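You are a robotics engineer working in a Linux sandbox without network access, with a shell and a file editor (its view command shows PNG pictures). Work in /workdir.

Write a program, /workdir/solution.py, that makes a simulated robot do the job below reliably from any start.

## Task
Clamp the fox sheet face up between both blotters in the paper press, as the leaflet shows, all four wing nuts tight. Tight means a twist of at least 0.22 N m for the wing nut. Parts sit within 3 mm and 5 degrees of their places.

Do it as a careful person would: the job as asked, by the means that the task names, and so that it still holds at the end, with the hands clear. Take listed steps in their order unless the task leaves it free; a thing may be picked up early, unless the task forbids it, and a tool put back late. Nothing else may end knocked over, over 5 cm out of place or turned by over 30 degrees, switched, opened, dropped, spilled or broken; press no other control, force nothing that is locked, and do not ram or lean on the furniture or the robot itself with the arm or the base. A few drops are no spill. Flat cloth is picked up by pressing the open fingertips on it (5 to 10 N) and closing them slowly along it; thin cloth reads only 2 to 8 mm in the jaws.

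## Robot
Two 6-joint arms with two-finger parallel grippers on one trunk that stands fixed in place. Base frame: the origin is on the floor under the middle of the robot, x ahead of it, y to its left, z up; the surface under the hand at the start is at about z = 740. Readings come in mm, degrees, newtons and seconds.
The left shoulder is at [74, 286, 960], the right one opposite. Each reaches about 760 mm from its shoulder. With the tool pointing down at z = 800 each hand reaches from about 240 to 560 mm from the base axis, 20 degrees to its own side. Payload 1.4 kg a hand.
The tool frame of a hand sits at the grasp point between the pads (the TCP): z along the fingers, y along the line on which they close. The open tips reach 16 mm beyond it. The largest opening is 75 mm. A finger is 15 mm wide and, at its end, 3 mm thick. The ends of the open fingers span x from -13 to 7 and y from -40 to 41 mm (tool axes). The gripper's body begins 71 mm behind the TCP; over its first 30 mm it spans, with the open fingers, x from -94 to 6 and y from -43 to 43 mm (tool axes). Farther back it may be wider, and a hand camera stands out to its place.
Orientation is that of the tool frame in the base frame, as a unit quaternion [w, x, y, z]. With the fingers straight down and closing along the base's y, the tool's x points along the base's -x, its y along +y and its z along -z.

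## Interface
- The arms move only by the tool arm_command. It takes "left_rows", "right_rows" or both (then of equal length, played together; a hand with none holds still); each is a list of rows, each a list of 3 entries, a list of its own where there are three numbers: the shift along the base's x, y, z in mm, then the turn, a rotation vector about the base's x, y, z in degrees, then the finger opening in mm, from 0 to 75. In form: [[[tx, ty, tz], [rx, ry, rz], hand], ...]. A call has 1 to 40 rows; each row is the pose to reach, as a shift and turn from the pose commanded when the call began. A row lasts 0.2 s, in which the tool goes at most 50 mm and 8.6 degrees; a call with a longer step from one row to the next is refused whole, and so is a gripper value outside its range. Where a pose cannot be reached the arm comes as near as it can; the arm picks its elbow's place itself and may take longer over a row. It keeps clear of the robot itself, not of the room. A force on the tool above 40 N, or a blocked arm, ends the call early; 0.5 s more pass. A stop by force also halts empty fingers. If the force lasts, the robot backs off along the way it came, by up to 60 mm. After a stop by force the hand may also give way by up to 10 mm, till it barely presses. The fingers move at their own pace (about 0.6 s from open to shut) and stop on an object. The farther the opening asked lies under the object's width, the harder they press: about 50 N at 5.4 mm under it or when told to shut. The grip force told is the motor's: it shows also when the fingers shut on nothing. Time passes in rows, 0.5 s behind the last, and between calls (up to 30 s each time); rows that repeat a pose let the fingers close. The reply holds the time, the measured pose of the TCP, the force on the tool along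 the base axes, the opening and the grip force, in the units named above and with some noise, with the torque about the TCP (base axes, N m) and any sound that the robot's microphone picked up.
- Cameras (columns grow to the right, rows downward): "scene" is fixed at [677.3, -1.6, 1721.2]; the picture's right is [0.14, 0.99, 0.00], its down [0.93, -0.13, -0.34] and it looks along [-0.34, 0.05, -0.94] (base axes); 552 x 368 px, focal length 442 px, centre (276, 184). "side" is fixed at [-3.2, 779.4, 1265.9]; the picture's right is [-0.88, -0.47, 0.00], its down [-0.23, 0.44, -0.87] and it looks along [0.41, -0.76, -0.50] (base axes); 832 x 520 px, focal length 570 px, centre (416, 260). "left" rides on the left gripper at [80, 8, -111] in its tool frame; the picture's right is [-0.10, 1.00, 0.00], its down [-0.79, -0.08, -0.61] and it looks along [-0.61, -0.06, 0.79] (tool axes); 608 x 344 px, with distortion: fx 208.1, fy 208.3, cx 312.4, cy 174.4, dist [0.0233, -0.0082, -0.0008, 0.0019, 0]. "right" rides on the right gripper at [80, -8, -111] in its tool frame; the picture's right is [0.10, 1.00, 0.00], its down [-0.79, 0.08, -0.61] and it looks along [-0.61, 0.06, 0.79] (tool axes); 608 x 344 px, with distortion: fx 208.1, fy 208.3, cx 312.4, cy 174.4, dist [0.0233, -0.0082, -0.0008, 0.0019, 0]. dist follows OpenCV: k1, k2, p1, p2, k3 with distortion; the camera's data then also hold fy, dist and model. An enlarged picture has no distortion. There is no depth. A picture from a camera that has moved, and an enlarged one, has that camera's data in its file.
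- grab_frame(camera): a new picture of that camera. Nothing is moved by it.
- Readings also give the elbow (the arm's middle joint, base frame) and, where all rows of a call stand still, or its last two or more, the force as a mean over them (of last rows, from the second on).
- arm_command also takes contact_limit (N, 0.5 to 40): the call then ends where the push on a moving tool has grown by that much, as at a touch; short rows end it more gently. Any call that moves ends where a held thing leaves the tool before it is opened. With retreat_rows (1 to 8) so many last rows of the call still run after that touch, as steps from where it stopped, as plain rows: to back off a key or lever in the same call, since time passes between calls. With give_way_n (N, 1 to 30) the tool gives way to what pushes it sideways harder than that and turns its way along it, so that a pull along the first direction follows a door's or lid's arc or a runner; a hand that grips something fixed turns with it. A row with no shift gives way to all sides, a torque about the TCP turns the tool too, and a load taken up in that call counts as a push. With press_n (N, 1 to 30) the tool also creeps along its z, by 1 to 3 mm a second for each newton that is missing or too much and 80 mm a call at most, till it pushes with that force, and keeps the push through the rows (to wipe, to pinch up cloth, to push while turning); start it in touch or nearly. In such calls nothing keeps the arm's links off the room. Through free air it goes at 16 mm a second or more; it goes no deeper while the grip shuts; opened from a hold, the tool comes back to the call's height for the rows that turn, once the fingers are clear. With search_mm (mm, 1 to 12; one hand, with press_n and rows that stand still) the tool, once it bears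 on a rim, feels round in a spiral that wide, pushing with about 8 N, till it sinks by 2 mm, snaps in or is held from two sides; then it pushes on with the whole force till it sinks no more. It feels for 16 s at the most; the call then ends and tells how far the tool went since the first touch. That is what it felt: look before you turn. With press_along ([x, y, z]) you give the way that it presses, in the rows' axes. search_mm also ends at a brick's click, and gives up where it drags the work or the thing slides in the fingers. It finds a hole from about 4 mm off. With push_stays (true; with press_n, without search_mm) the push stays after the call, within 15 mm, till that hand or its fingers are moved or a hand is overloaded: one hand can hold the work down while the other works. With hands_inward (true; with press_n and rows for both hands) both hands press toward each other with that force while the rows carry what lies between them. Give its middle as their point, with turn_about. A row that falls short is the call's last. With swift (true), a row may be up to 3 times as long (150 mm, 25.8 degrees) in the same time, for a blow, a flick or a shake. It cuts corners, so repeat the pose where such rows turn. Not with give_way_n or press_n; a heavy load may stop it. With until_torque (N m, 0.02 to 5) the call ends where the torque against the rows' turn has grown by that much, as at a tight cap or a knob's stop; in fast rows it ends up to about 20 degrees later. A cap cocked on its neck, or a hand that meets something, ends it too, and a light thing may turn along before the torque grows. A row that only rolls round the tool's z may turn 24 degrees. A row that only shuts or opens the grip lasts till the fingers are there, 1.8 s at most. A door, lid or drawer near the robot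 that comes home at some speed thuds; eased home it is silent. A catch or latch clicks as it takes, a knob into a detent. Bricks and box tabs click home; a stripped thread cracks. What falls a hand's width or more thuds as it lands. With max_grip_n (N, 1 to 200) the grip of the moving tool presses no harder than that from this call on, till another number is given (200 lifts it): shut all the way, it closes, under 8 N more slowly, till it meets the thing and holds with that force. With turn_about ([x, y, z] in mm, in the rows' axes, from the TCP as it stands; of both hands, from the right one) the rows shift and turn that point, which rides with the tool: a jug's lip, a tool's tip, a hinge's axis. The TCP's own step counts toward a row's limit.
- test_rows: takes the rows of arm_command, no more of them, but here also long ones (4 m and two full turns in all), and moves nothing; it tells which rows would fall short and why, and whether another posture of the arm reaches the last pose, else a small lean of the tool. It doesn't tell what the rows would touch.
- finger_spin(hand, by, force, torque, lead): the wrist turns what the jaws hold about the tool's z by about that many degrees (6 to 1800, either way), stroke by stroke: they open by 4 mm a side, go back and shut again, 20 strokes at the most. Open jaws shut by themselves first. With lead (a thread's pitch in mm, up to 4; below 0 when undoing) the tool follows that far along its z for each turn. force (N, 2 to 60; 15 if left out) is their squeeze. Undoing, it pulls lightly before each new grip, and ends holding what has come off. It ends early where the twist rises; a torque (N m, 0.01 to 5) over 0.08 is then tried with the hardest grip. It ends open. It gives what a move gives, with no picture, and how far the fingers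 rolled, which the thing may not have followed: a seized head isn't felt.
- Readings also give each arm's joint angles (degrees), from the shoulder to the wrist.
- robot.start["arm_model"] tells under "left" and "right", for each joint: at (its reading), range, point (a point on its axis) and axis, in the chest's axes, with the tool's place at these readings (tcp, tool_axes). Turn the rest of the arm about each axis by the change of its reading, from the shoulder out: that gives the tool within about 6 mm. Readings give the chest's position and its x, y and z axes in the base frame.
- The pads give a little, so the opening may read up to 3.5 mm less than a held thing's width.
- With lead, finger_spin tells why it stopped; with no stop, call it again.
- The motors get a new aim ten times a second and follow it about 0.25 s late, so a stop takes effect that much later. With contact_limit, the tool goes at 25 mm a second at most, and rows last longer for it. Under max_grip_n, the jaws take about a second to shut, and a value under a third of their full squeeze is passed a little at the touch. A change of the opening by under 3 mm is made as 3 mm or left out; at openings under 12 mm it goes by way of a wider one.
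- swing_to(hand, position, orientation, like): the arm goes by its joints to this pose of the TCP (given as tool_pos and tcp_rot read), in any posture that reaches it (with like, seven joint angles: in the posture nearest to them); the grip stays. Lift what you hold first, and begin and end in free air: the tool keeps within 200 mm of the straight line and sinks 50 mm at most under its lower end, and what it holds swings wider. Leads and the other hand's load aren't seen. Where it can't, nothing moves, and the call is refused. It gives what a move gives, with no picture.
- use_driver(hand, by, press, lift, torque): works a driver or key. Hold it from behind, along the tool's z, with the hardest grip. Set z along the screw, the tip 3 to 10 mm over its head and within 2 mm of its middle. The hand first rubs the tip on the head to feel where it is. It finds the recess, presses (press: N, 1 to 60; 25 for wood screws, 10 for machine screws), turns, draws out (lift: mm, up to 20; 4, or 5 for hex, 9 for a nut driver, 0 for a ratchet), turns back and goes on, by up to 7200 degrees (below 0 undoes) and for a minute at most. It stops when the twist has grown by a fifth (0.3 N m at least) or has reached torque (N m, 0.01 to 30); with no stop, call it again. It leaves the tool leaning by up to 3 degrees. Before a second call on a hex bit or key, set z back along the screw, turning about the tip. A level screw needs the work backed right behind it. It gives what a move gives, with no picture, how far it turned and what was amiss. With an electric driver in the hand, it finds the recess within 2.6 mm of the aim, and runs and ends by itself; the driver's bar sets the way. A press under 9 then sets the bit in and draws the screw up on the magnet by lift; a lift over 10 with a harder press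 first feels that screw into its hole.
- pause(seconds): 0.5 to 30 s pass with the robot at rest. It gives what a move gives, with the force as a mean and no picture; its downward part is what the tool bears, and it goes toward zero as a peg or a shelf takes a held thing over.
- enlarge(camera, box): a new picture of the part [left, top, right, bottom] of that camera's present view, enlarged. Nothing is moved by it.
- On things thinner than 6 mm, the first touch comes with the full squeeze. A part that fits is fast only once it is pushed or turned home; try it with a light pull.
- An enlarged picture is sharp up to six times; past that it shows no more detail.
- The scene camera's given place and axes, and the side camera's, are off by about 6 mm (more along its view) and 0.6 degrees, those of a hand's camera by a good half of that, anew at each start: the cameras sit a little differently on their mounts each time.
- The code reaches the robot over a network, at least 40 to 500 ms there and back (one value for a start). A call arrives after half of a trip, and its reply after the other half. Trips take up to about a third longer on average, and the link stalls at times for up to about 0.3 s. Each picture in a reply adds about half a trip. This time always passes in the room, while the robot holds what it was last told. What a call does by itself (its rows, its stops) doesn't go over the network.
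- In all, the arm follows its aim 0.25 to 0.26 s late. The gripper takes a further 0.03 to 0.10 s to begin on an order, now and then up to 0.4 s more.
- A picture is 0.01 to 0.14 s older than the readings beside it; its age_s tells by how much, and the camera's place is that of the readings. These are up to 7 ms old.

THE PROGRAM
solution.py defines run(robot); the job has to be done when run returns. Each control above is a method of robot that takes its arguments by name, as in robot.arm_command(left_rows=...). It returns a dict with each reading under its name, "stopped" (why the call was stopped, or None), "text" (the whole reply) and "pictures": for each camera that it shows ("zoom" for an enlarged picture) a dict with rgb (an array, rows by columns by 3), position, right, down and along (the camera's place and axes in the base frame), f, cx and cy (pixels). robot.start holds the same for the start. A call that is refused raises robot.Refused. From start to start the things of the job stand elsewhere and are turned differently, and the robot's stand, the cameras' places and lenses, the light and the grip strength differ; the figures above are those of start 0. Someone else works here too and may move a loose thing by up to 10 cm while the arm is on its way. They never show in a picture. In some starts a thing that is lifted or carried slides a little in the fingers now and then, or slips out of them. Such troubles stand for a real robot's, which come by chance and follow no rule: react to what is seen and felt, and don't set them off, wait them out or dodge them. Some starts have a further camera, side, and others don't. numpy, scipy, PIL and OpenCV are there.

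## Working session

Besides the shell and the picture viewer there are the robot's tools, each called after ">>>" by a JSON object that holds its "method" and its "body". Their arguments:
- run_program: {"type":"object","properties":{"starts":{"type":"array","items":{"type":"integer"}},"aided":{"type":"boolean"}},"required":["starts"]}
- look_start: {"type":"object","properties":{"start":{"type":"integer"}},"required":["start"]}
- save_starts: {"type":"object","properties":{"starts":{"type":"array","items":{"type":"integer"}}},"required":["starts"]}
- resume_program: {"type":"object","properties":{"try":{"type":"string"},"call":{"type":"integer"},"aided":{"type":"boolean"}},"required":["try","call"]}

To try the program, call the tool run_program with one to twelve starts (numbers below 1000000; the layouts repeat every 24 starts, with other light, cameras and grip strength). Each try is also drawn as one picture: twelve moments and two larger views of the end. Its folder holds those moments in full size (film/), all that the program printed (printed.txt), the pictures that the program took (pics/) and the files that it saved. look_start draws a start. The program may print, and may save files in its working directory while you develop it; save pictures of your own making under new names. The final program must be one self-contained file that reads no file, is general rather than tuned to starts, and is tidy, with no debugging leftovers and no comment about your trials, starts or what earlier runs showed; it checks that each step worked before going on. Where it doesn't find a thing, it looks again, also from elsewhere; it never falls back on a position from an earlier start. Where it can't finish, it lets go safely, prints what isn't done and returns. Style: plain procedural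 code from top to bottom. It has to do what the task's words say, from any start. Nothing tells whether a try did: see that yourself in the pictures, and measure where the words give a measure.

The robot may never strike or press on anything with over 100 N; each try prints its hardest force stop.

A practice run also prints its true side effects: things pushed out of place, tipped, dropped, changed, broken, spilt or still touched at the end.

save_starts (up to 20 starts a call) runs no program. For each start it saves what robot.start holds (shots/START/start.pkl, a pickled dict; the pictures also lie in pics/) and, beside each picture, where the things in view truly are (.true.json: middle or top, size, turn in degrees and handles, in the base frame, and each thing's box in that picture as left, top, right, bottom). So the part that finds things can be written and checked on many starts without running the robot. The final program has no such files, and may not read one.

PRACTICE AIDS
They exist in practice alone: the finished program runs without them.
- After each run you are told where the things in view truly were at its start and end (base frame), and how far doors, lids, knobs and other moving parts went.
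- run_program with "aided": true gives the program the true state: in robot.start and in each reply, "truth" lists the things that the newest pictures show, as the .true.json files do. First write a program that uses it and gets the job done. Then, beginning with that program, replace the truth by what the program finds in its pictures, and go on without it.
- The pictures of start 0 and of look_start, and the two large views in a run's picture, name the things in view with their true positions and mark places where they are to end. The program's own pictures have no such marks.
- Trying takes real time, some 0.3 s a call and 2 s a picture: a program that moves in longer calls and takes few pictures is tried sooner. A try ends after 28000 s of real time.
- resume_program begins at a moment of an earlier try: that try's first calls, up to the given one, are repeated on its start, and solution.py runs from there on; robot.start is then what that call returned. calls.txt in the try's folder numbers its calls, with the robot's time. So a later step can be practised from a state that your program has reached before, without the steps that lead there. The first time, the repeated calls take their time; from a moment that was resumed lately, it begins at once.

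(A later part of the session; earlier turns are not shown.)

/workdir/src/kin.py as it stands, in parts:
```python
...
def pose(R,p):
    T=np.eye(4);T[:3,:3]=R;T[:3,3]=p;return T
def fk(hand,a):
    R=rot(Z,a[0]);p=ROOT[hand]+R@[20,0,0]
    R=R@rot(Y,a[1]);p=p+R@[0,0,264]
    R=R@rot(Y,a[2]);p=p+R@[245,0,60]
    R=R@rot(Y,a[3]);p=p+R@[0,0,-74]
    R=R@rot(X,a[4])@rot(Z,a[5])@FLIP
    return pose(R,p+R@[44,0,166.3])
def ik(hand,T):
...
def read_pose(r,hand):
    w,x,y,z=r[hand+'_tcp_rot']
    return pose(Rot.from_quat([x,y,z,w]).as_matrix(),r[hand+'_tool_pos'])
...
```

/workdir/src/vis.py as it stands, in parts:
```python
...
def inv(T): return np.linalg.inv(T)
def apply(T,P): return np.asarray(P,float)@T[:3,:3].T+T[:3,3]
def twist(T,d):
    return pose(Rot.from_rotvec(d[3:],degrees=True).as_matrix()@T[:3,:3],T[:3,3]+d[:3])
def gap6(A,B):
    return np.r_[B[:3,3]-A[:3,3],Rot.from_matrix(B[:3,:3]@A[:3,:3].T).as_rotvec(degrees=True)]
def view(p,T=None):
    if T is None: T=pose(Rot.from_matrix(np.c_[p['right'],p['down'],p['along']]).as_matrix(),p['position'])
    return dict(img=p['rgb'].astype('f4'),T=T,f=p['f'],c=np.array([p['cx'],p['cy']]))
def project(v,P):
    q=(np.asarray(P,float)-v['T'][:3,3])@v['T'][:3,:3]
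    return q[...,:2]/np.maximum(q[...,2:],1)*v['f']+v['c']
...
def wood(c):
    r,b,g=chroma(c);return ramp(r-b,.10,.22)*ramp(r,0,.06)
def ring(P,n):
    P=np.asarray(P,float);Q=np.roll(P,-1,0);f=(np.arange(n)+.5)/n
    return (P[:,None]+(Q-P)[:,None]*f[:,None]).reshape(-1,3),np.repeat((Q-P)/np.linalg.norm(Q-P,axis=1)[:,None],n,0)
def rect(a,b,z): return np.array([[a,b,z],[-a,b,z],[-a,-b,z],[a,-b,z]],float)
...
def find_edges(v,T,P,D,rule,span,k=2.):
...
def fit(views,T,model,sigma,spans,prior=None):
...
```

```bash
cd /workdir; cat > meas2.py <<'E'
import sys; sys.path.insert(0,'/workdir/src')
from vis import *
import pickle
from scipy.optimize import least_squares
np.set_printoptions(precision=2,suppress=True,linewidth=170,formatter={'float':lambda x:f'{x:6.2f}'})
OUT=pickle.load(open('cal1.pkl','rb'))
B,scene,am,log=pickle.load(open(f'runs/007_start9/log.pkl','rb'))
TB=OUT[9][0][6]
V=[view(l[3],inv(TB)@x[4]) for l,x in zip(log,OUT[9])]
def grad(a,m,b): return np.abs(a-b).sum(-1)/(a+b+20).sum(-1)
def circle(c,r,n):
    t=np.arange(n)*2*np.pi/n;return np.c_[c[0]+r*np.cos(t),c[1]+r*np.sin(t),np.full(n,c[2])],np.c_[-np.sin(t),np.cos(t),0*t]
def shape(name,model,p0,spans=(8,4,2,2)):
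    p=np.array(p0,float)
    for span in spans:
        obs=[]
        for v in V:
            P,D,m=model(p,v['T'][:3,3]);uv,n,w,ok=find_edges(v,np.eye(4),P,D,rule,span,1.5);obs.append((v,uv,n,w*m))
        f=lambda q:np.concatenate([((project(v,model(q,v['T'][:3,3])[0])-uv)*n).sum(1)*w for v,uv,n,w in obs])
        r=least_squares(f,p,loss='cauchy',f_scale=span/6);p=r.x
    e=r.fun[r.fun!=0];print(name,p,np.median(abs(e)),len(e))
def far(P,D,eye): 
    out=np.c_[D[:,1],-D[:,0],0*D[:,0]];return ((eye-P)*out).sum(1)<-5
rule=lambda a,m,b:grad(a,m,b)*np.maximum(wood(a),wood(b))
def plate(p,eye):
    P,D=ring(rect(p[0],p[1],p[2]),20);P=P+[p[3],p[4],0];return P,D,far(P,D,eye)
shape('plate top',plate,[119,96,-12,15,257])
shape('base top',plate,[119,96,0,0,0])
def holes(p,eye):
    o=[circle([p[3]+a*p[0],p[4]+b*p[1],p[2]],p[5],16) for a in(1,-1) for b in(1,-1)]
    return np.vstack([x[0] for x in o]),np.vstack([x[1] for x in o]),1
shape('holes',holes,[99,76,-12,15,257,5])
def bottom(p,eye):
    P,D=ring(rect(p[0],p[1],p[2]),20);P=P+[15.2,258,0];out=np.c_[D[:,1],-D[:,0],0*D[:,0]];return P,D,((eye-P)*out).sum(1)>100
rule=lambda a,m,b:grad(a,m,b)*np.abs(wood(a)-wood(b))
def studs(p,eye):
    Ps=[];Ds=[]
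    for a in(1,-1):
      for b in(1,-1):
        c=np.array([a*p[0],b*p[1],0]);d=(c-eye)*[1,1,0];d/=np.linalg.norm(d);n=np.cross(Z,d)
        for s in(1,-1):
            for z in np.linspace(3,28,8): Ps.append(c+s*n*p[2]+[0,0,z]);Ds.append(Z*s)
    return np.array(Ps),np.array(Ds),1
shape('studs',studs,[99,76,4])
rule=grad
def tops(p,eye):
    Ps=[];Ds=[];M=[]
    for a in(1,-1):
      for b in(1,-1):
        P,D=circle([a*p[0],b*p[1],p[2]],p[3],16);Ps.append(P);Ds.append(D)
    return np.vstack(Ps),np.vstack(Ds),1
for z in (33,35,37): shape('tops',tops,[99,76,z,3],(4,3,2,2))
def wash(p,eye):
    P,D=circle(p[:3],p[3],24);return P,D,far(P,D,eye)
shape('washer',wash,[-152,124,-15,11])
def wash2(p,eye):
    P,D=circle(p[:3],p[3],24);return P,D,1
shape('washer hole',wash2,[-152,124,-15,4.4],(3,2,2))
def handle(p,eye):
    P,D=ring(rect(p[0],p[1],p[2]),20);P=P+[p[3],p[4],0];return P,D,far(P,D,eye)
shape('handle',handle,[50,10,15,15,257])
E
python3 meas2.py
```

```text
plate top [118.26  94.79  -9.72  14.66 256.60] 0.22495289772206464 737
base top [118.66  95.27  -0.80  -0.21   0.15] 0.1490497696122715 2137
holes [ 99.11  75.56 -10.74  15.46 257.38   4.22] 0.2819245629750702 1178
studs [ 98.80  75.77   3.81] 0.4184134300873545 1898
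tops [ 99.02  75.47  34.76   2.87] 0.35275221173668236 2371
tops [ 99.02  75.47  34.76   2.87] 0.3491130785946251 2373
tops [ 99.02  75.47  34.76   2.87] 0.348573845007794 2370
washer [-151.41 123.91 -14.99  11.26] 0.2402962998357364 259
washer hole [-151.38 123.76 -14.23   4.04] 0.3664744498008416 493
handle [ 50.32 299.48  14.82  16.21 -31.82] 0.21447699409034465 499
```

```bash
cd /workdir; cat > fing.py <<'E'
import sys; sys.path.insert(0,'/workdir/src')
from vis import *
import pickle
from scipy.optimize import least_squares
np.set_printoptions(precision=2,suppress=True,linewidth=170,formatter={'float':lambda x:f'{x:6.2f}'})
for s in (0,1,2,3):
  st=pickle.load(open(f'shots/{s}/start.pkl','rb'))
  for h in('left','right'):
    m=st['arm_model'][h];T=pose(np.array(m['tool_axes']).T,np.add(m['tcp'],st['chest position']))
    M=inv(T)@view(st['pictures'][h])['T'];print(s,h,M[:3,3],M[:3,:3].T.round(4).tolist())
B,scene,am,log=pickle.load(open(f'runs/007_start9/log.pkl','rb'))
ims=[]
for h in('left','right'):
    L=[l for l in log if l[0]==h];print([l[2][h+'_finger_gap'] for l in L][:5],{k:v for k,v in L[0][3].items() if k in('f','cx','cy')})
    im=np.percentile(np.array([l[3]['rgb'] for l in L]),75,axis=0)
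    ims.append(cv2.resize((255*(im[190:,150:470,::-1]/255)**.6).astype('u1'),None,fx=4,fy=4,interpolation=cv2.INTER_CUBIC))
cv2.imwrite('pics/m.png',np.vstack(ims))
E
python3 fing.py
```

```text
0 left [ 81.00   8.49 -110.91] [[-0.0978, 0.9952, 0.0018], [-0.7875, -0.0763, -0.6116], [-0.6085, -0.0613, 0.7912]]
0 right [ 80.51  -8.05 -110.12] [[0.0974, 0.9952, 0.0017], [-0.7875, 0.0782, -0.6114], [-0.6086, 0.0581, 0.7913]]
1 left [ 81.01   7.47 -111.08] [[-0.0969, 0.9953, 0.0006], [-0.786, -0.0761, -0.6135], [-0.6105, -0.0599, 0.7897]]
1 right [ 80.07  -8.11 -110.37] [[0.0981, 0.9952, 0.0006], [-0.7859, 0.0778, -0.6134], [-0.6105, 0.0596, 0.7898]]
2 left [ 80.12   8.81 -110.90] [[-0.0971, 0.9953, -0.0011], [-0.7871, -0.0774, -0.6119], [-0.6091, -0.0585, 0.7909]]
2 right [ 80.58  -7.71 -110.30] [[0.0977, 0.9952, -0.0011], [-0.787, 0.0766, -0.6122], [-0.6091, 0.0607, 0.7908]]
3 left [ 80.48   7.21 -111.25] [[-0.0995, 0.995, -0.0002], [-0.7862, -0.0787, -0.6129], [-0.6099, -0.0609, 0.7901]]
3 right [ 79.88  -8.03 -110.53] [[0.0957, 0.9954, -0.0002], [-0.7864, 0.0755, -0.613], [-0.6102, 0.0588, 0.7901]]
[75.0, 75.0, 75.0, 75.0, 75.0] {'f': 328.9, 'cx': 316.9, 'cy': 272.5}
[75.0, 75.0, 75.0, 75.0, 75.0] {'f': 328.9, 'cx': 316.9, 'cy': 272.5}
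```

View /workdir/pics/m.png

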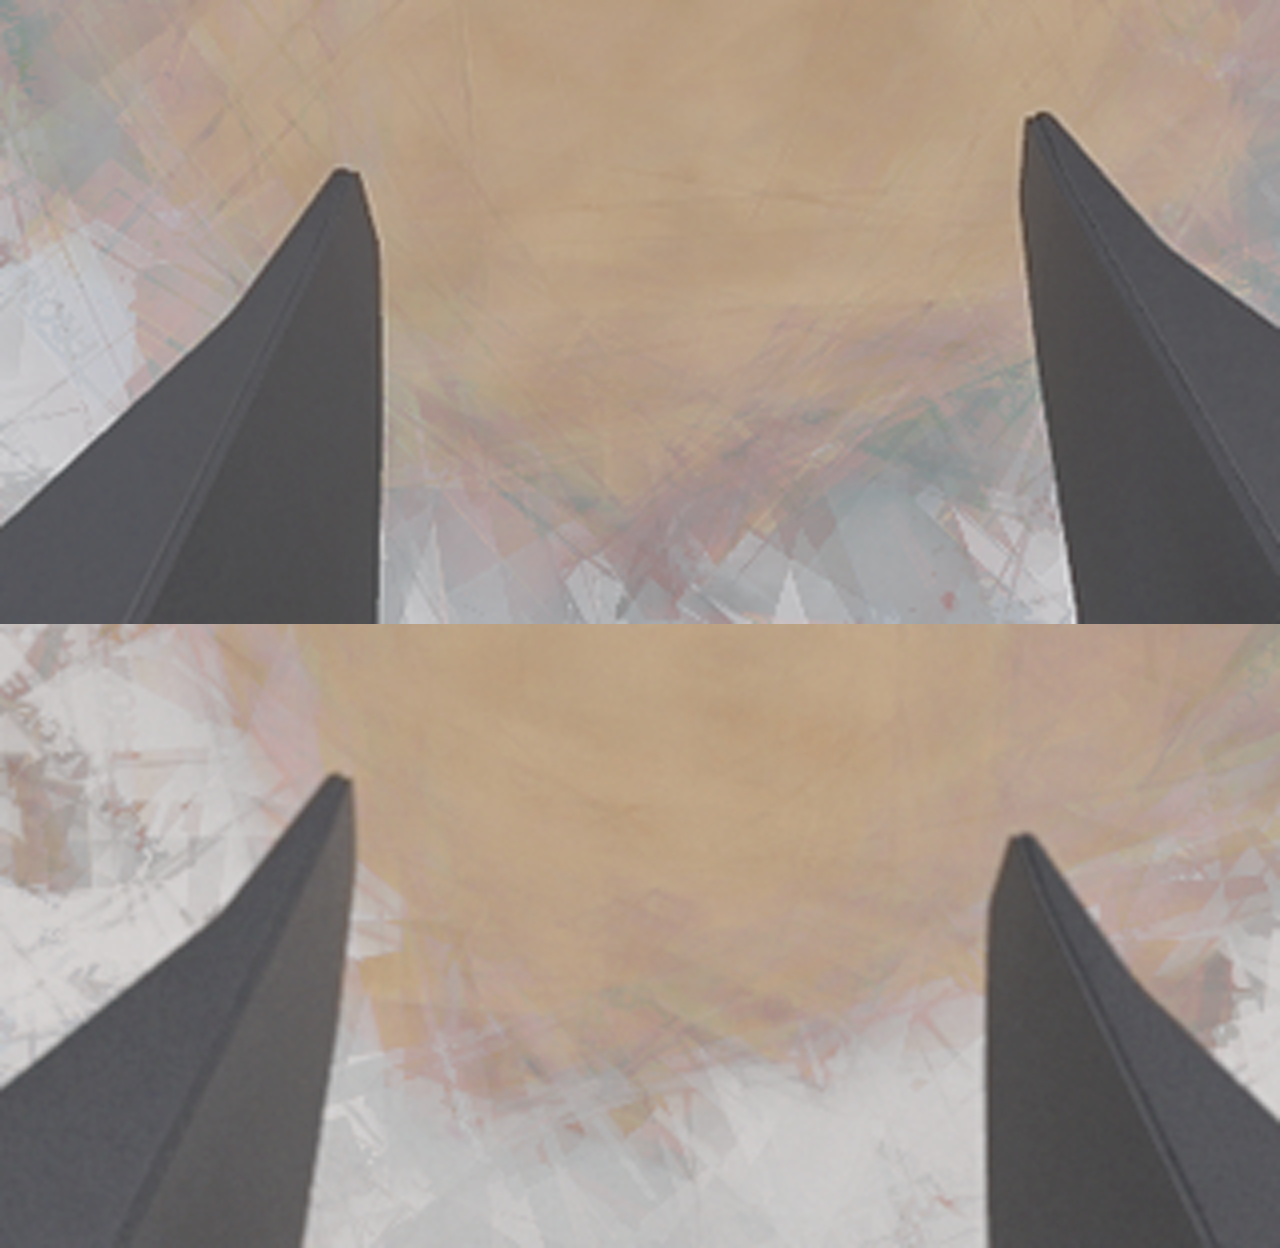

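```bash
cd /workdir; cat > fing2.py <<'E'
import sys; sys.path.insert(0,'/workdir/src')
from vis import *
import pickle
from scipy.optimize import least_squares
np.set_printoptions(precision=2,suppress=True,linewidth=170,formatter={'float':lambda x:f'{x:6.2f}'})
def M0(h):
    s=1 if h=='left' else -1
    return pose(Rot.from_matrix(np.array([[-.0977*s,.9952,0],[-.787,-.0772*s,-.612],[-.609,-.0598*s,.7908]]).T).as_matrix(),[80.3,8*s,-110.7])
def poly(p):
    t0,t1,z1,t2,xb,s2,z0,xt=p
    return np.array([[6,t2,-35],[6,t1,z1],[xt,t0,z0],[xt,0,z0],[xb,0,16],[-30,s2,-11]])
def pts(p):
    V=poly(p)+[0,37.5,0];P=[];D=[]
    for a,b,n in zip(V[:-1],V[1:],(8,10,3,5,12)):
        f=np.linspace(.15,.85,n)[:,None];P.append(a+f*(b-a));D.append(np.tile((b-a)/np.linalg.norm(b-a),(n,1)))
    P=np.vstack(P);D=np.vstack(D)
    return np.vstack([P,P*[1,-1,1]]),np.vstack([D,-D*[1,-1,1]])
def rule(a,m,b): 
    a,b=a.mean(-1),b.mean(-1);return np.clip((b-a)/(a+b+20),0,1)
V=[]
for s in (9,6,16):
  B,scene,am,log=pickle.load(open(f'runs/007_start{s}/log.pkl','rb'))
  for h in('left','right'):
    L=[l for l in log if l[0]==h];v=view(L[0][3],M0(h));v['img']=np.percentile(np.array([l[3]['rgb'] for l in L]),75,axis=0).astype('f4');V.append(v)
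p=np.array([2.5,7,-8,20,-4,1,15.5,6.])
P,D=pts(p)
uv=project(V[0],P);t=project(V[0],P+D)-uv;print('n',np.c_[-t[:,1],t[:,0]][[0,30]],uv[[0,30]])
def loc(v,p,spans=(16,10,6,3,2)):
    P,D=pts(p);return fit([v],np.eye(4),lambda e:[(P,D,rule)],[6,6,6,.3,.3,.3],spans)
for k in range(3):
    F=[loc(v,p) for v in V]
    def res(x):
        P=pts(x[:8])[0];o=[]
        for i,(v,(T,inf)) in enumerate(zip(V,F)):
            _,_,uv,n,w,_=inf['obs'][0];d=x[8+6*i:14+6*i]
            o+=[((project(v,apply(twist(np.eye(4),d),P))-uv)*n).sum(1)*w,d*[.02,.02,.02,.3,.3,.3]]
        return np.concatenate(o+[(x[6:8]-[15.5,6])*.1])
    r=least_squares(res,np.r_[p,np.ravel([gap6(np.eye(4),f[0]) for f in F])],loss='cauchy',f_scale=.7);p=r.x[:8];print(p,np.median(abs(r.fun)))
for v in V: T,i=loc(v,p);print(gap6(np.eye(4),T),i['q'],i['rms'])
R=[]
for s in range(40):
  st=pickle.load(open(f'shots/{s}/start.pkl','rb'))
  for h in('left','right'):
    q=st['pictures'][h];K=np.array([[q['f'],0,q['cx']-.5],[0,q['fy'],q['cy']-.5],[0,0,1]]);K2=K.copy();K2[1,1]=q['f']
    v=view(q,M0(h));v['img']=cv2.undistort(v['img'],K,q['dist'],None,K2)
    T,i=loc(v,p,(10,6,3,2,2))
    if i['q']>.8 and i['rms']<.35:R.append(gap6(np.eye(4),T))
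R=np.array(R);print(len(R),R.mean(0),R.std(0))
E
python3 fing2.py
```

```text
n [[  1.73  -2.52]
 [ -2.20   0.30]] [[487.09 291.20]
 [403.91 275.76]]
[  2.55   6.96 -10.25  17.22  -5.98   0.75  15.24   5.47] 0.1792278853451797
[  2.85   6.72 -12.00  16.20  -7.11   0.46  15.77   4.70] 0.15090142602197884
[  2.80   5.60 -15.45  13.73  -9.51   0.04  15.70   2.50] 0.17091125167237697
[  4.27   2.50   2.75  -0.12   0.07   0.10] 0.94736844 0.3133506342780159
[  0.29   1.60   1.53  -0.30   0.04   0.05] 1.0 0.2476342361708833
[  1.19   3.51   1.70   0.09  -0.11  -0.00] 0.9868421 0.33758755279963276
[ -0.21  -1.08   2.53   0.06   0.00  -0.13] 1.0 0.3886278789961
[  6.65  -1.27  -3.09   0.20  -0.02  -0.17] 0.9736842 0.28305988070655846
[ -1.04   0.19   2.93   0.09  -0.10  -0.08] 1.0 0.2798678201874683
41 [  2.85   0.08  -1.04  -0.01  -0.04   0.01] [  2.14   2.17   3.26   0.12   0.04   0.06]
```

```bash
cd /workdir; python3 - <<'E'
s=open('fing2.py').read()
s=s.replace("t0,t1,z1,t2,xb,s2,z0,xt=p\n    return np.array([[6,t2,-35],[6,t1,z1],[xt,t0,z0],[xt,0,z0],[xb,0,16],[-30,s2,-11]])",
"t0,t1,z1,t2,xb,s2,s0,s1=p\n    return np.array([[5,t2,-35],[5.5,t1,z1],[5.5,t0,15.5],[5.5,s0,15.5],[xb,s1,16],[-30,s2,-11]])")
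s=s.replace("p=np.array([2.5,7,-8,20,-4,1,15.5,6.])","p=np.array([2.5,7,-12,17,-6,1,0,0.])")
s=s.replace("(x[6:8]-[15.5,6])*.1","x[6:7]*30")
s=s.replace("for v in V: T,i=loc(v,p);print(gap6(np.eye(4),T),i['q'],i['rms'])","""E=[]
for v in V:
    T,i=loc(v,p);print(gap6(np.eye(4),T),i['q'],i['rms']);_,P,uv,n,w,_=i['obs'][0];E.append(((project(v,apply(T,P))-uv)*n).sum(1))
print(np.mean(E,0).reshape(2,-1),np.std(E,0).mean())""")
open('fing2.py','w').write(s)
E
python3 fing2.py
```

```text
n [[  1.84  -2.35]
 [ -2.18   0.32]] [[479.09 295.18]
 [403.74 277.82]]
[  2.25   7.13 -11.25  17.54  -4.71   0.40   0.00  -0.62] 0.18487103937758054
[  2.63   7.46 -11.14  18.02  -5.77   0.49  -0.00  -0.26] 0.1502636271304649
[  2.55   7.45 -11.53  17.78  -5.84   0.48  -0.00  -0.24] 0.1777980888955933
[  1.76   2.47   2.27  -0.11   0.01   0.06] 0.94736844 0.2975372810421874
[ -2.31   1.68   1.29  -0.03  -0.05   0.02] 1.0 0.2343138846066132
[ -1.42   3.49   1.52   0.00  -0.22   0.06] 1.0 0.3854628607448758
[ -2.37  -0.82   1.12   0.07  -0.05  -0.13] 0.9605263 0.4098615643211205
[  4.99  -0.89  -4.32   0.01  -0.06  -0.04] 0.9605263 0.35831402957666325
[ -3.64   0.24   2.60   0.25  -0.11  -0.14] 1.0 0.34239608148296274
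[[ -0.36  -0.15  -0.32  -0.37  -0.20  -0.23  -0.21  -0.27   0.23   0.08   0.16   0.11   0.13   0.17   0.19   0.14   0.04   0.27   0.44  -0.11   0.67   0.03  -0.47
   -0.02   0.07  -0.02   0.15   0.10   0.01  -0.03   0.23  -0.45  -0.39  -0.20  -0.07   0.30   0.21   0.34]
 [ -0.19   0.01  -0.08  -0.36   0.09  -0.05  -0.11   0.04  -0.00  -0.05  -0.18  -0.15  -0.24  -0.12  -0.02  -0.16   0.08   0.22   0.35   0.06   0.38   0.04   0.10
   -0.17   0.08   0.14   0.20  -0.08   0.06  -0.01  -0.07  -0.12  -0.16  -0.11  -0.03  -0.10   0.05   0.17]] 0.3132567829464301
35 [  0.56  -0.17  -2.25   0.00  -0.07   0.01] [  1.95   2.09   3.01   0.09   0.04   0.07]
```

```bash
cd /workdir; cat > ana2.py <<'E'
import sys; sys.path.insert(0,'/workdir/src')
from vis import *
import pickle
np.set_printoptions(precision=2,suppress=True,linewidth=170,formatter={'float':lambda x:f'{x:6.2f}'})
def jac(h,q):
    T=fk(h,q);return np.array([gap6(T,fk(h,q+e*.01)) for e in np.eye(6)]).T/.01
sets=[('005',[(h,C,r) for h,k,C,r in pickle.load(open('runs/005_start9/log.pkl','rb'))])]
for s in (9,6,16): sets.append((s,[(h,C,r) for h,C,r,z in pickle.load(open(f'runs/007_start{s}/log.pkl','rb'))[3]]))
for n,log in sets:
  for hand in('left','right'):
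    E=[];Tq=[];F=[]
    for h,C,r in log:
        if h!=hand: continue
        q=ik(h,read_pose(r,h))[0];J=jac(h,q);f=np.array(r.get(h+'_mean force',r[h+'_wrist_force']));F.append(f)
        Tq.append(J[:3].T@f*57.3/1000+J[3:].T@r[h+'_wrist_torque']);E.append(ik(h,C)[0]-q)
    E=np.array(E);Tq=np.array(Tq)
    print(n,hand,'corr',np.array([np.corrcoef(E[:,j],Tq[:,j])[0,1] for j in range(6)]),'k Nm/rad',np.array([np.polyfit(E[:,j],Tq[:,j],1)[0]*57.3 for j in range(6)]),'Fstd',np.std(F,0))
    print('     |e| p75',np.percentile(abs(E),75,axis=0),'mean',E.mean(0))
E
python3 ana2.py
```

```text
005 left corr [ -0.03   0.69  -0.75   0.54   0.05  -0.31] k Nm/rad [ -1.18  16.58 -30.52  23.96   1.00  -1.93] Fstd [  1.15   0.43   0.50]
     |e| p75 [  0.26   0.68   0.72   0.43   0.23   0.42] mean [ -0.04  -0.06  -0.06  -0.02   0.07   0.03]
005 right corr [ -0.28   0.43  -0.57   0.37   0.24  -0.17] k Nm/rad [-18.46   7.91 -18.39  13.72   4.07  -1.15] Fstd [  0.88   0.51   0.42]
     |e| p75 [  0.19   0.62   0.68   0.48   0.32   0.25] mean [ -0.01  -0.17   0.14  -0.15   0.00  -0.05]
9 left corr [ -0.29   0.49  -0.73   0.58  -0.49  -0.39] k Nm/rad [-13.47   5.31 -29.29  21.57  -2.22  -3.10] Fstd [  1.11   0.66   0.31]
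     |e| p75 [  0.23   0.88   0.64   0.55   0.68   0.47] mean [ -0.03  -0.11  -0.15   0.06   0.07  -0.07]
9 right corr [ -0.30   0.24  -0.86   0.52   0.19   0.11] k Nm/rad [-18.87   2.99 -28.67  19.54   0.98   0.73] Fstd [  1.02   0.95   0.31]
     |e| p75 [  0.20   1.03   0.80   0.56   0.62   0.44] mean [  0.02  -0.26  -0.05  -0.06  -0.10  -0.04]
6 left corr [ -0.17   0.60  -0.90   0.78  -0.32  -0.22] k Nm/rad [-10.03   8.17 -33.71  30.81  -1.55  -1.48] Fstd [  1.21   0.76   0.35]
     |e| p75 [  0.19   1.00   0.60   0.39   0.61   0.53] mean [ -0.02   0.01  -0.13   0.10   0.03  -0.00]
6 right corr [ -0.29   0.36  -0.76   0.68  -0.25  -0.38] k Nm/rad [-12.38   5.13 -26.77  21.99  -1.45  -3.15] Fstd [  1.05   0.86   0.34]
     |e| p75 [  0.27   0.86   0.74   0.65   0.61   0.47] mean [  0.02  -0.01  -0.00  -0.02  -0.01  -0.07]
16 left corr [  0.04   0.63  -0.88   0.70  -0.35  -0.16] k Nm/rad [  1.69   5.87 -28.43  25.89  -2.17  -1.02] Fstd [  1.05   0.71   0.28]
     |e| p75 [  0.23   0.88   0.82   0.49   0.49   0.53] mean [  0.01   0.16  -0.27   0.11  -0.01   0.01]
16 right corr [ -0.43   0.68  -0.84   0.65  -0.02  -0.52] k Nm/rad [-20.47  11.39 -44.01  37.18  -0.09  -5.25] Fstd [  1.22   0.93   0.35]
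     |e| p75 [  0.23   0.83   0.63   0.39   0.59   0.43] mean [  0.05  -0.02   0.02  -0.05  -0.07  -0.08]
```

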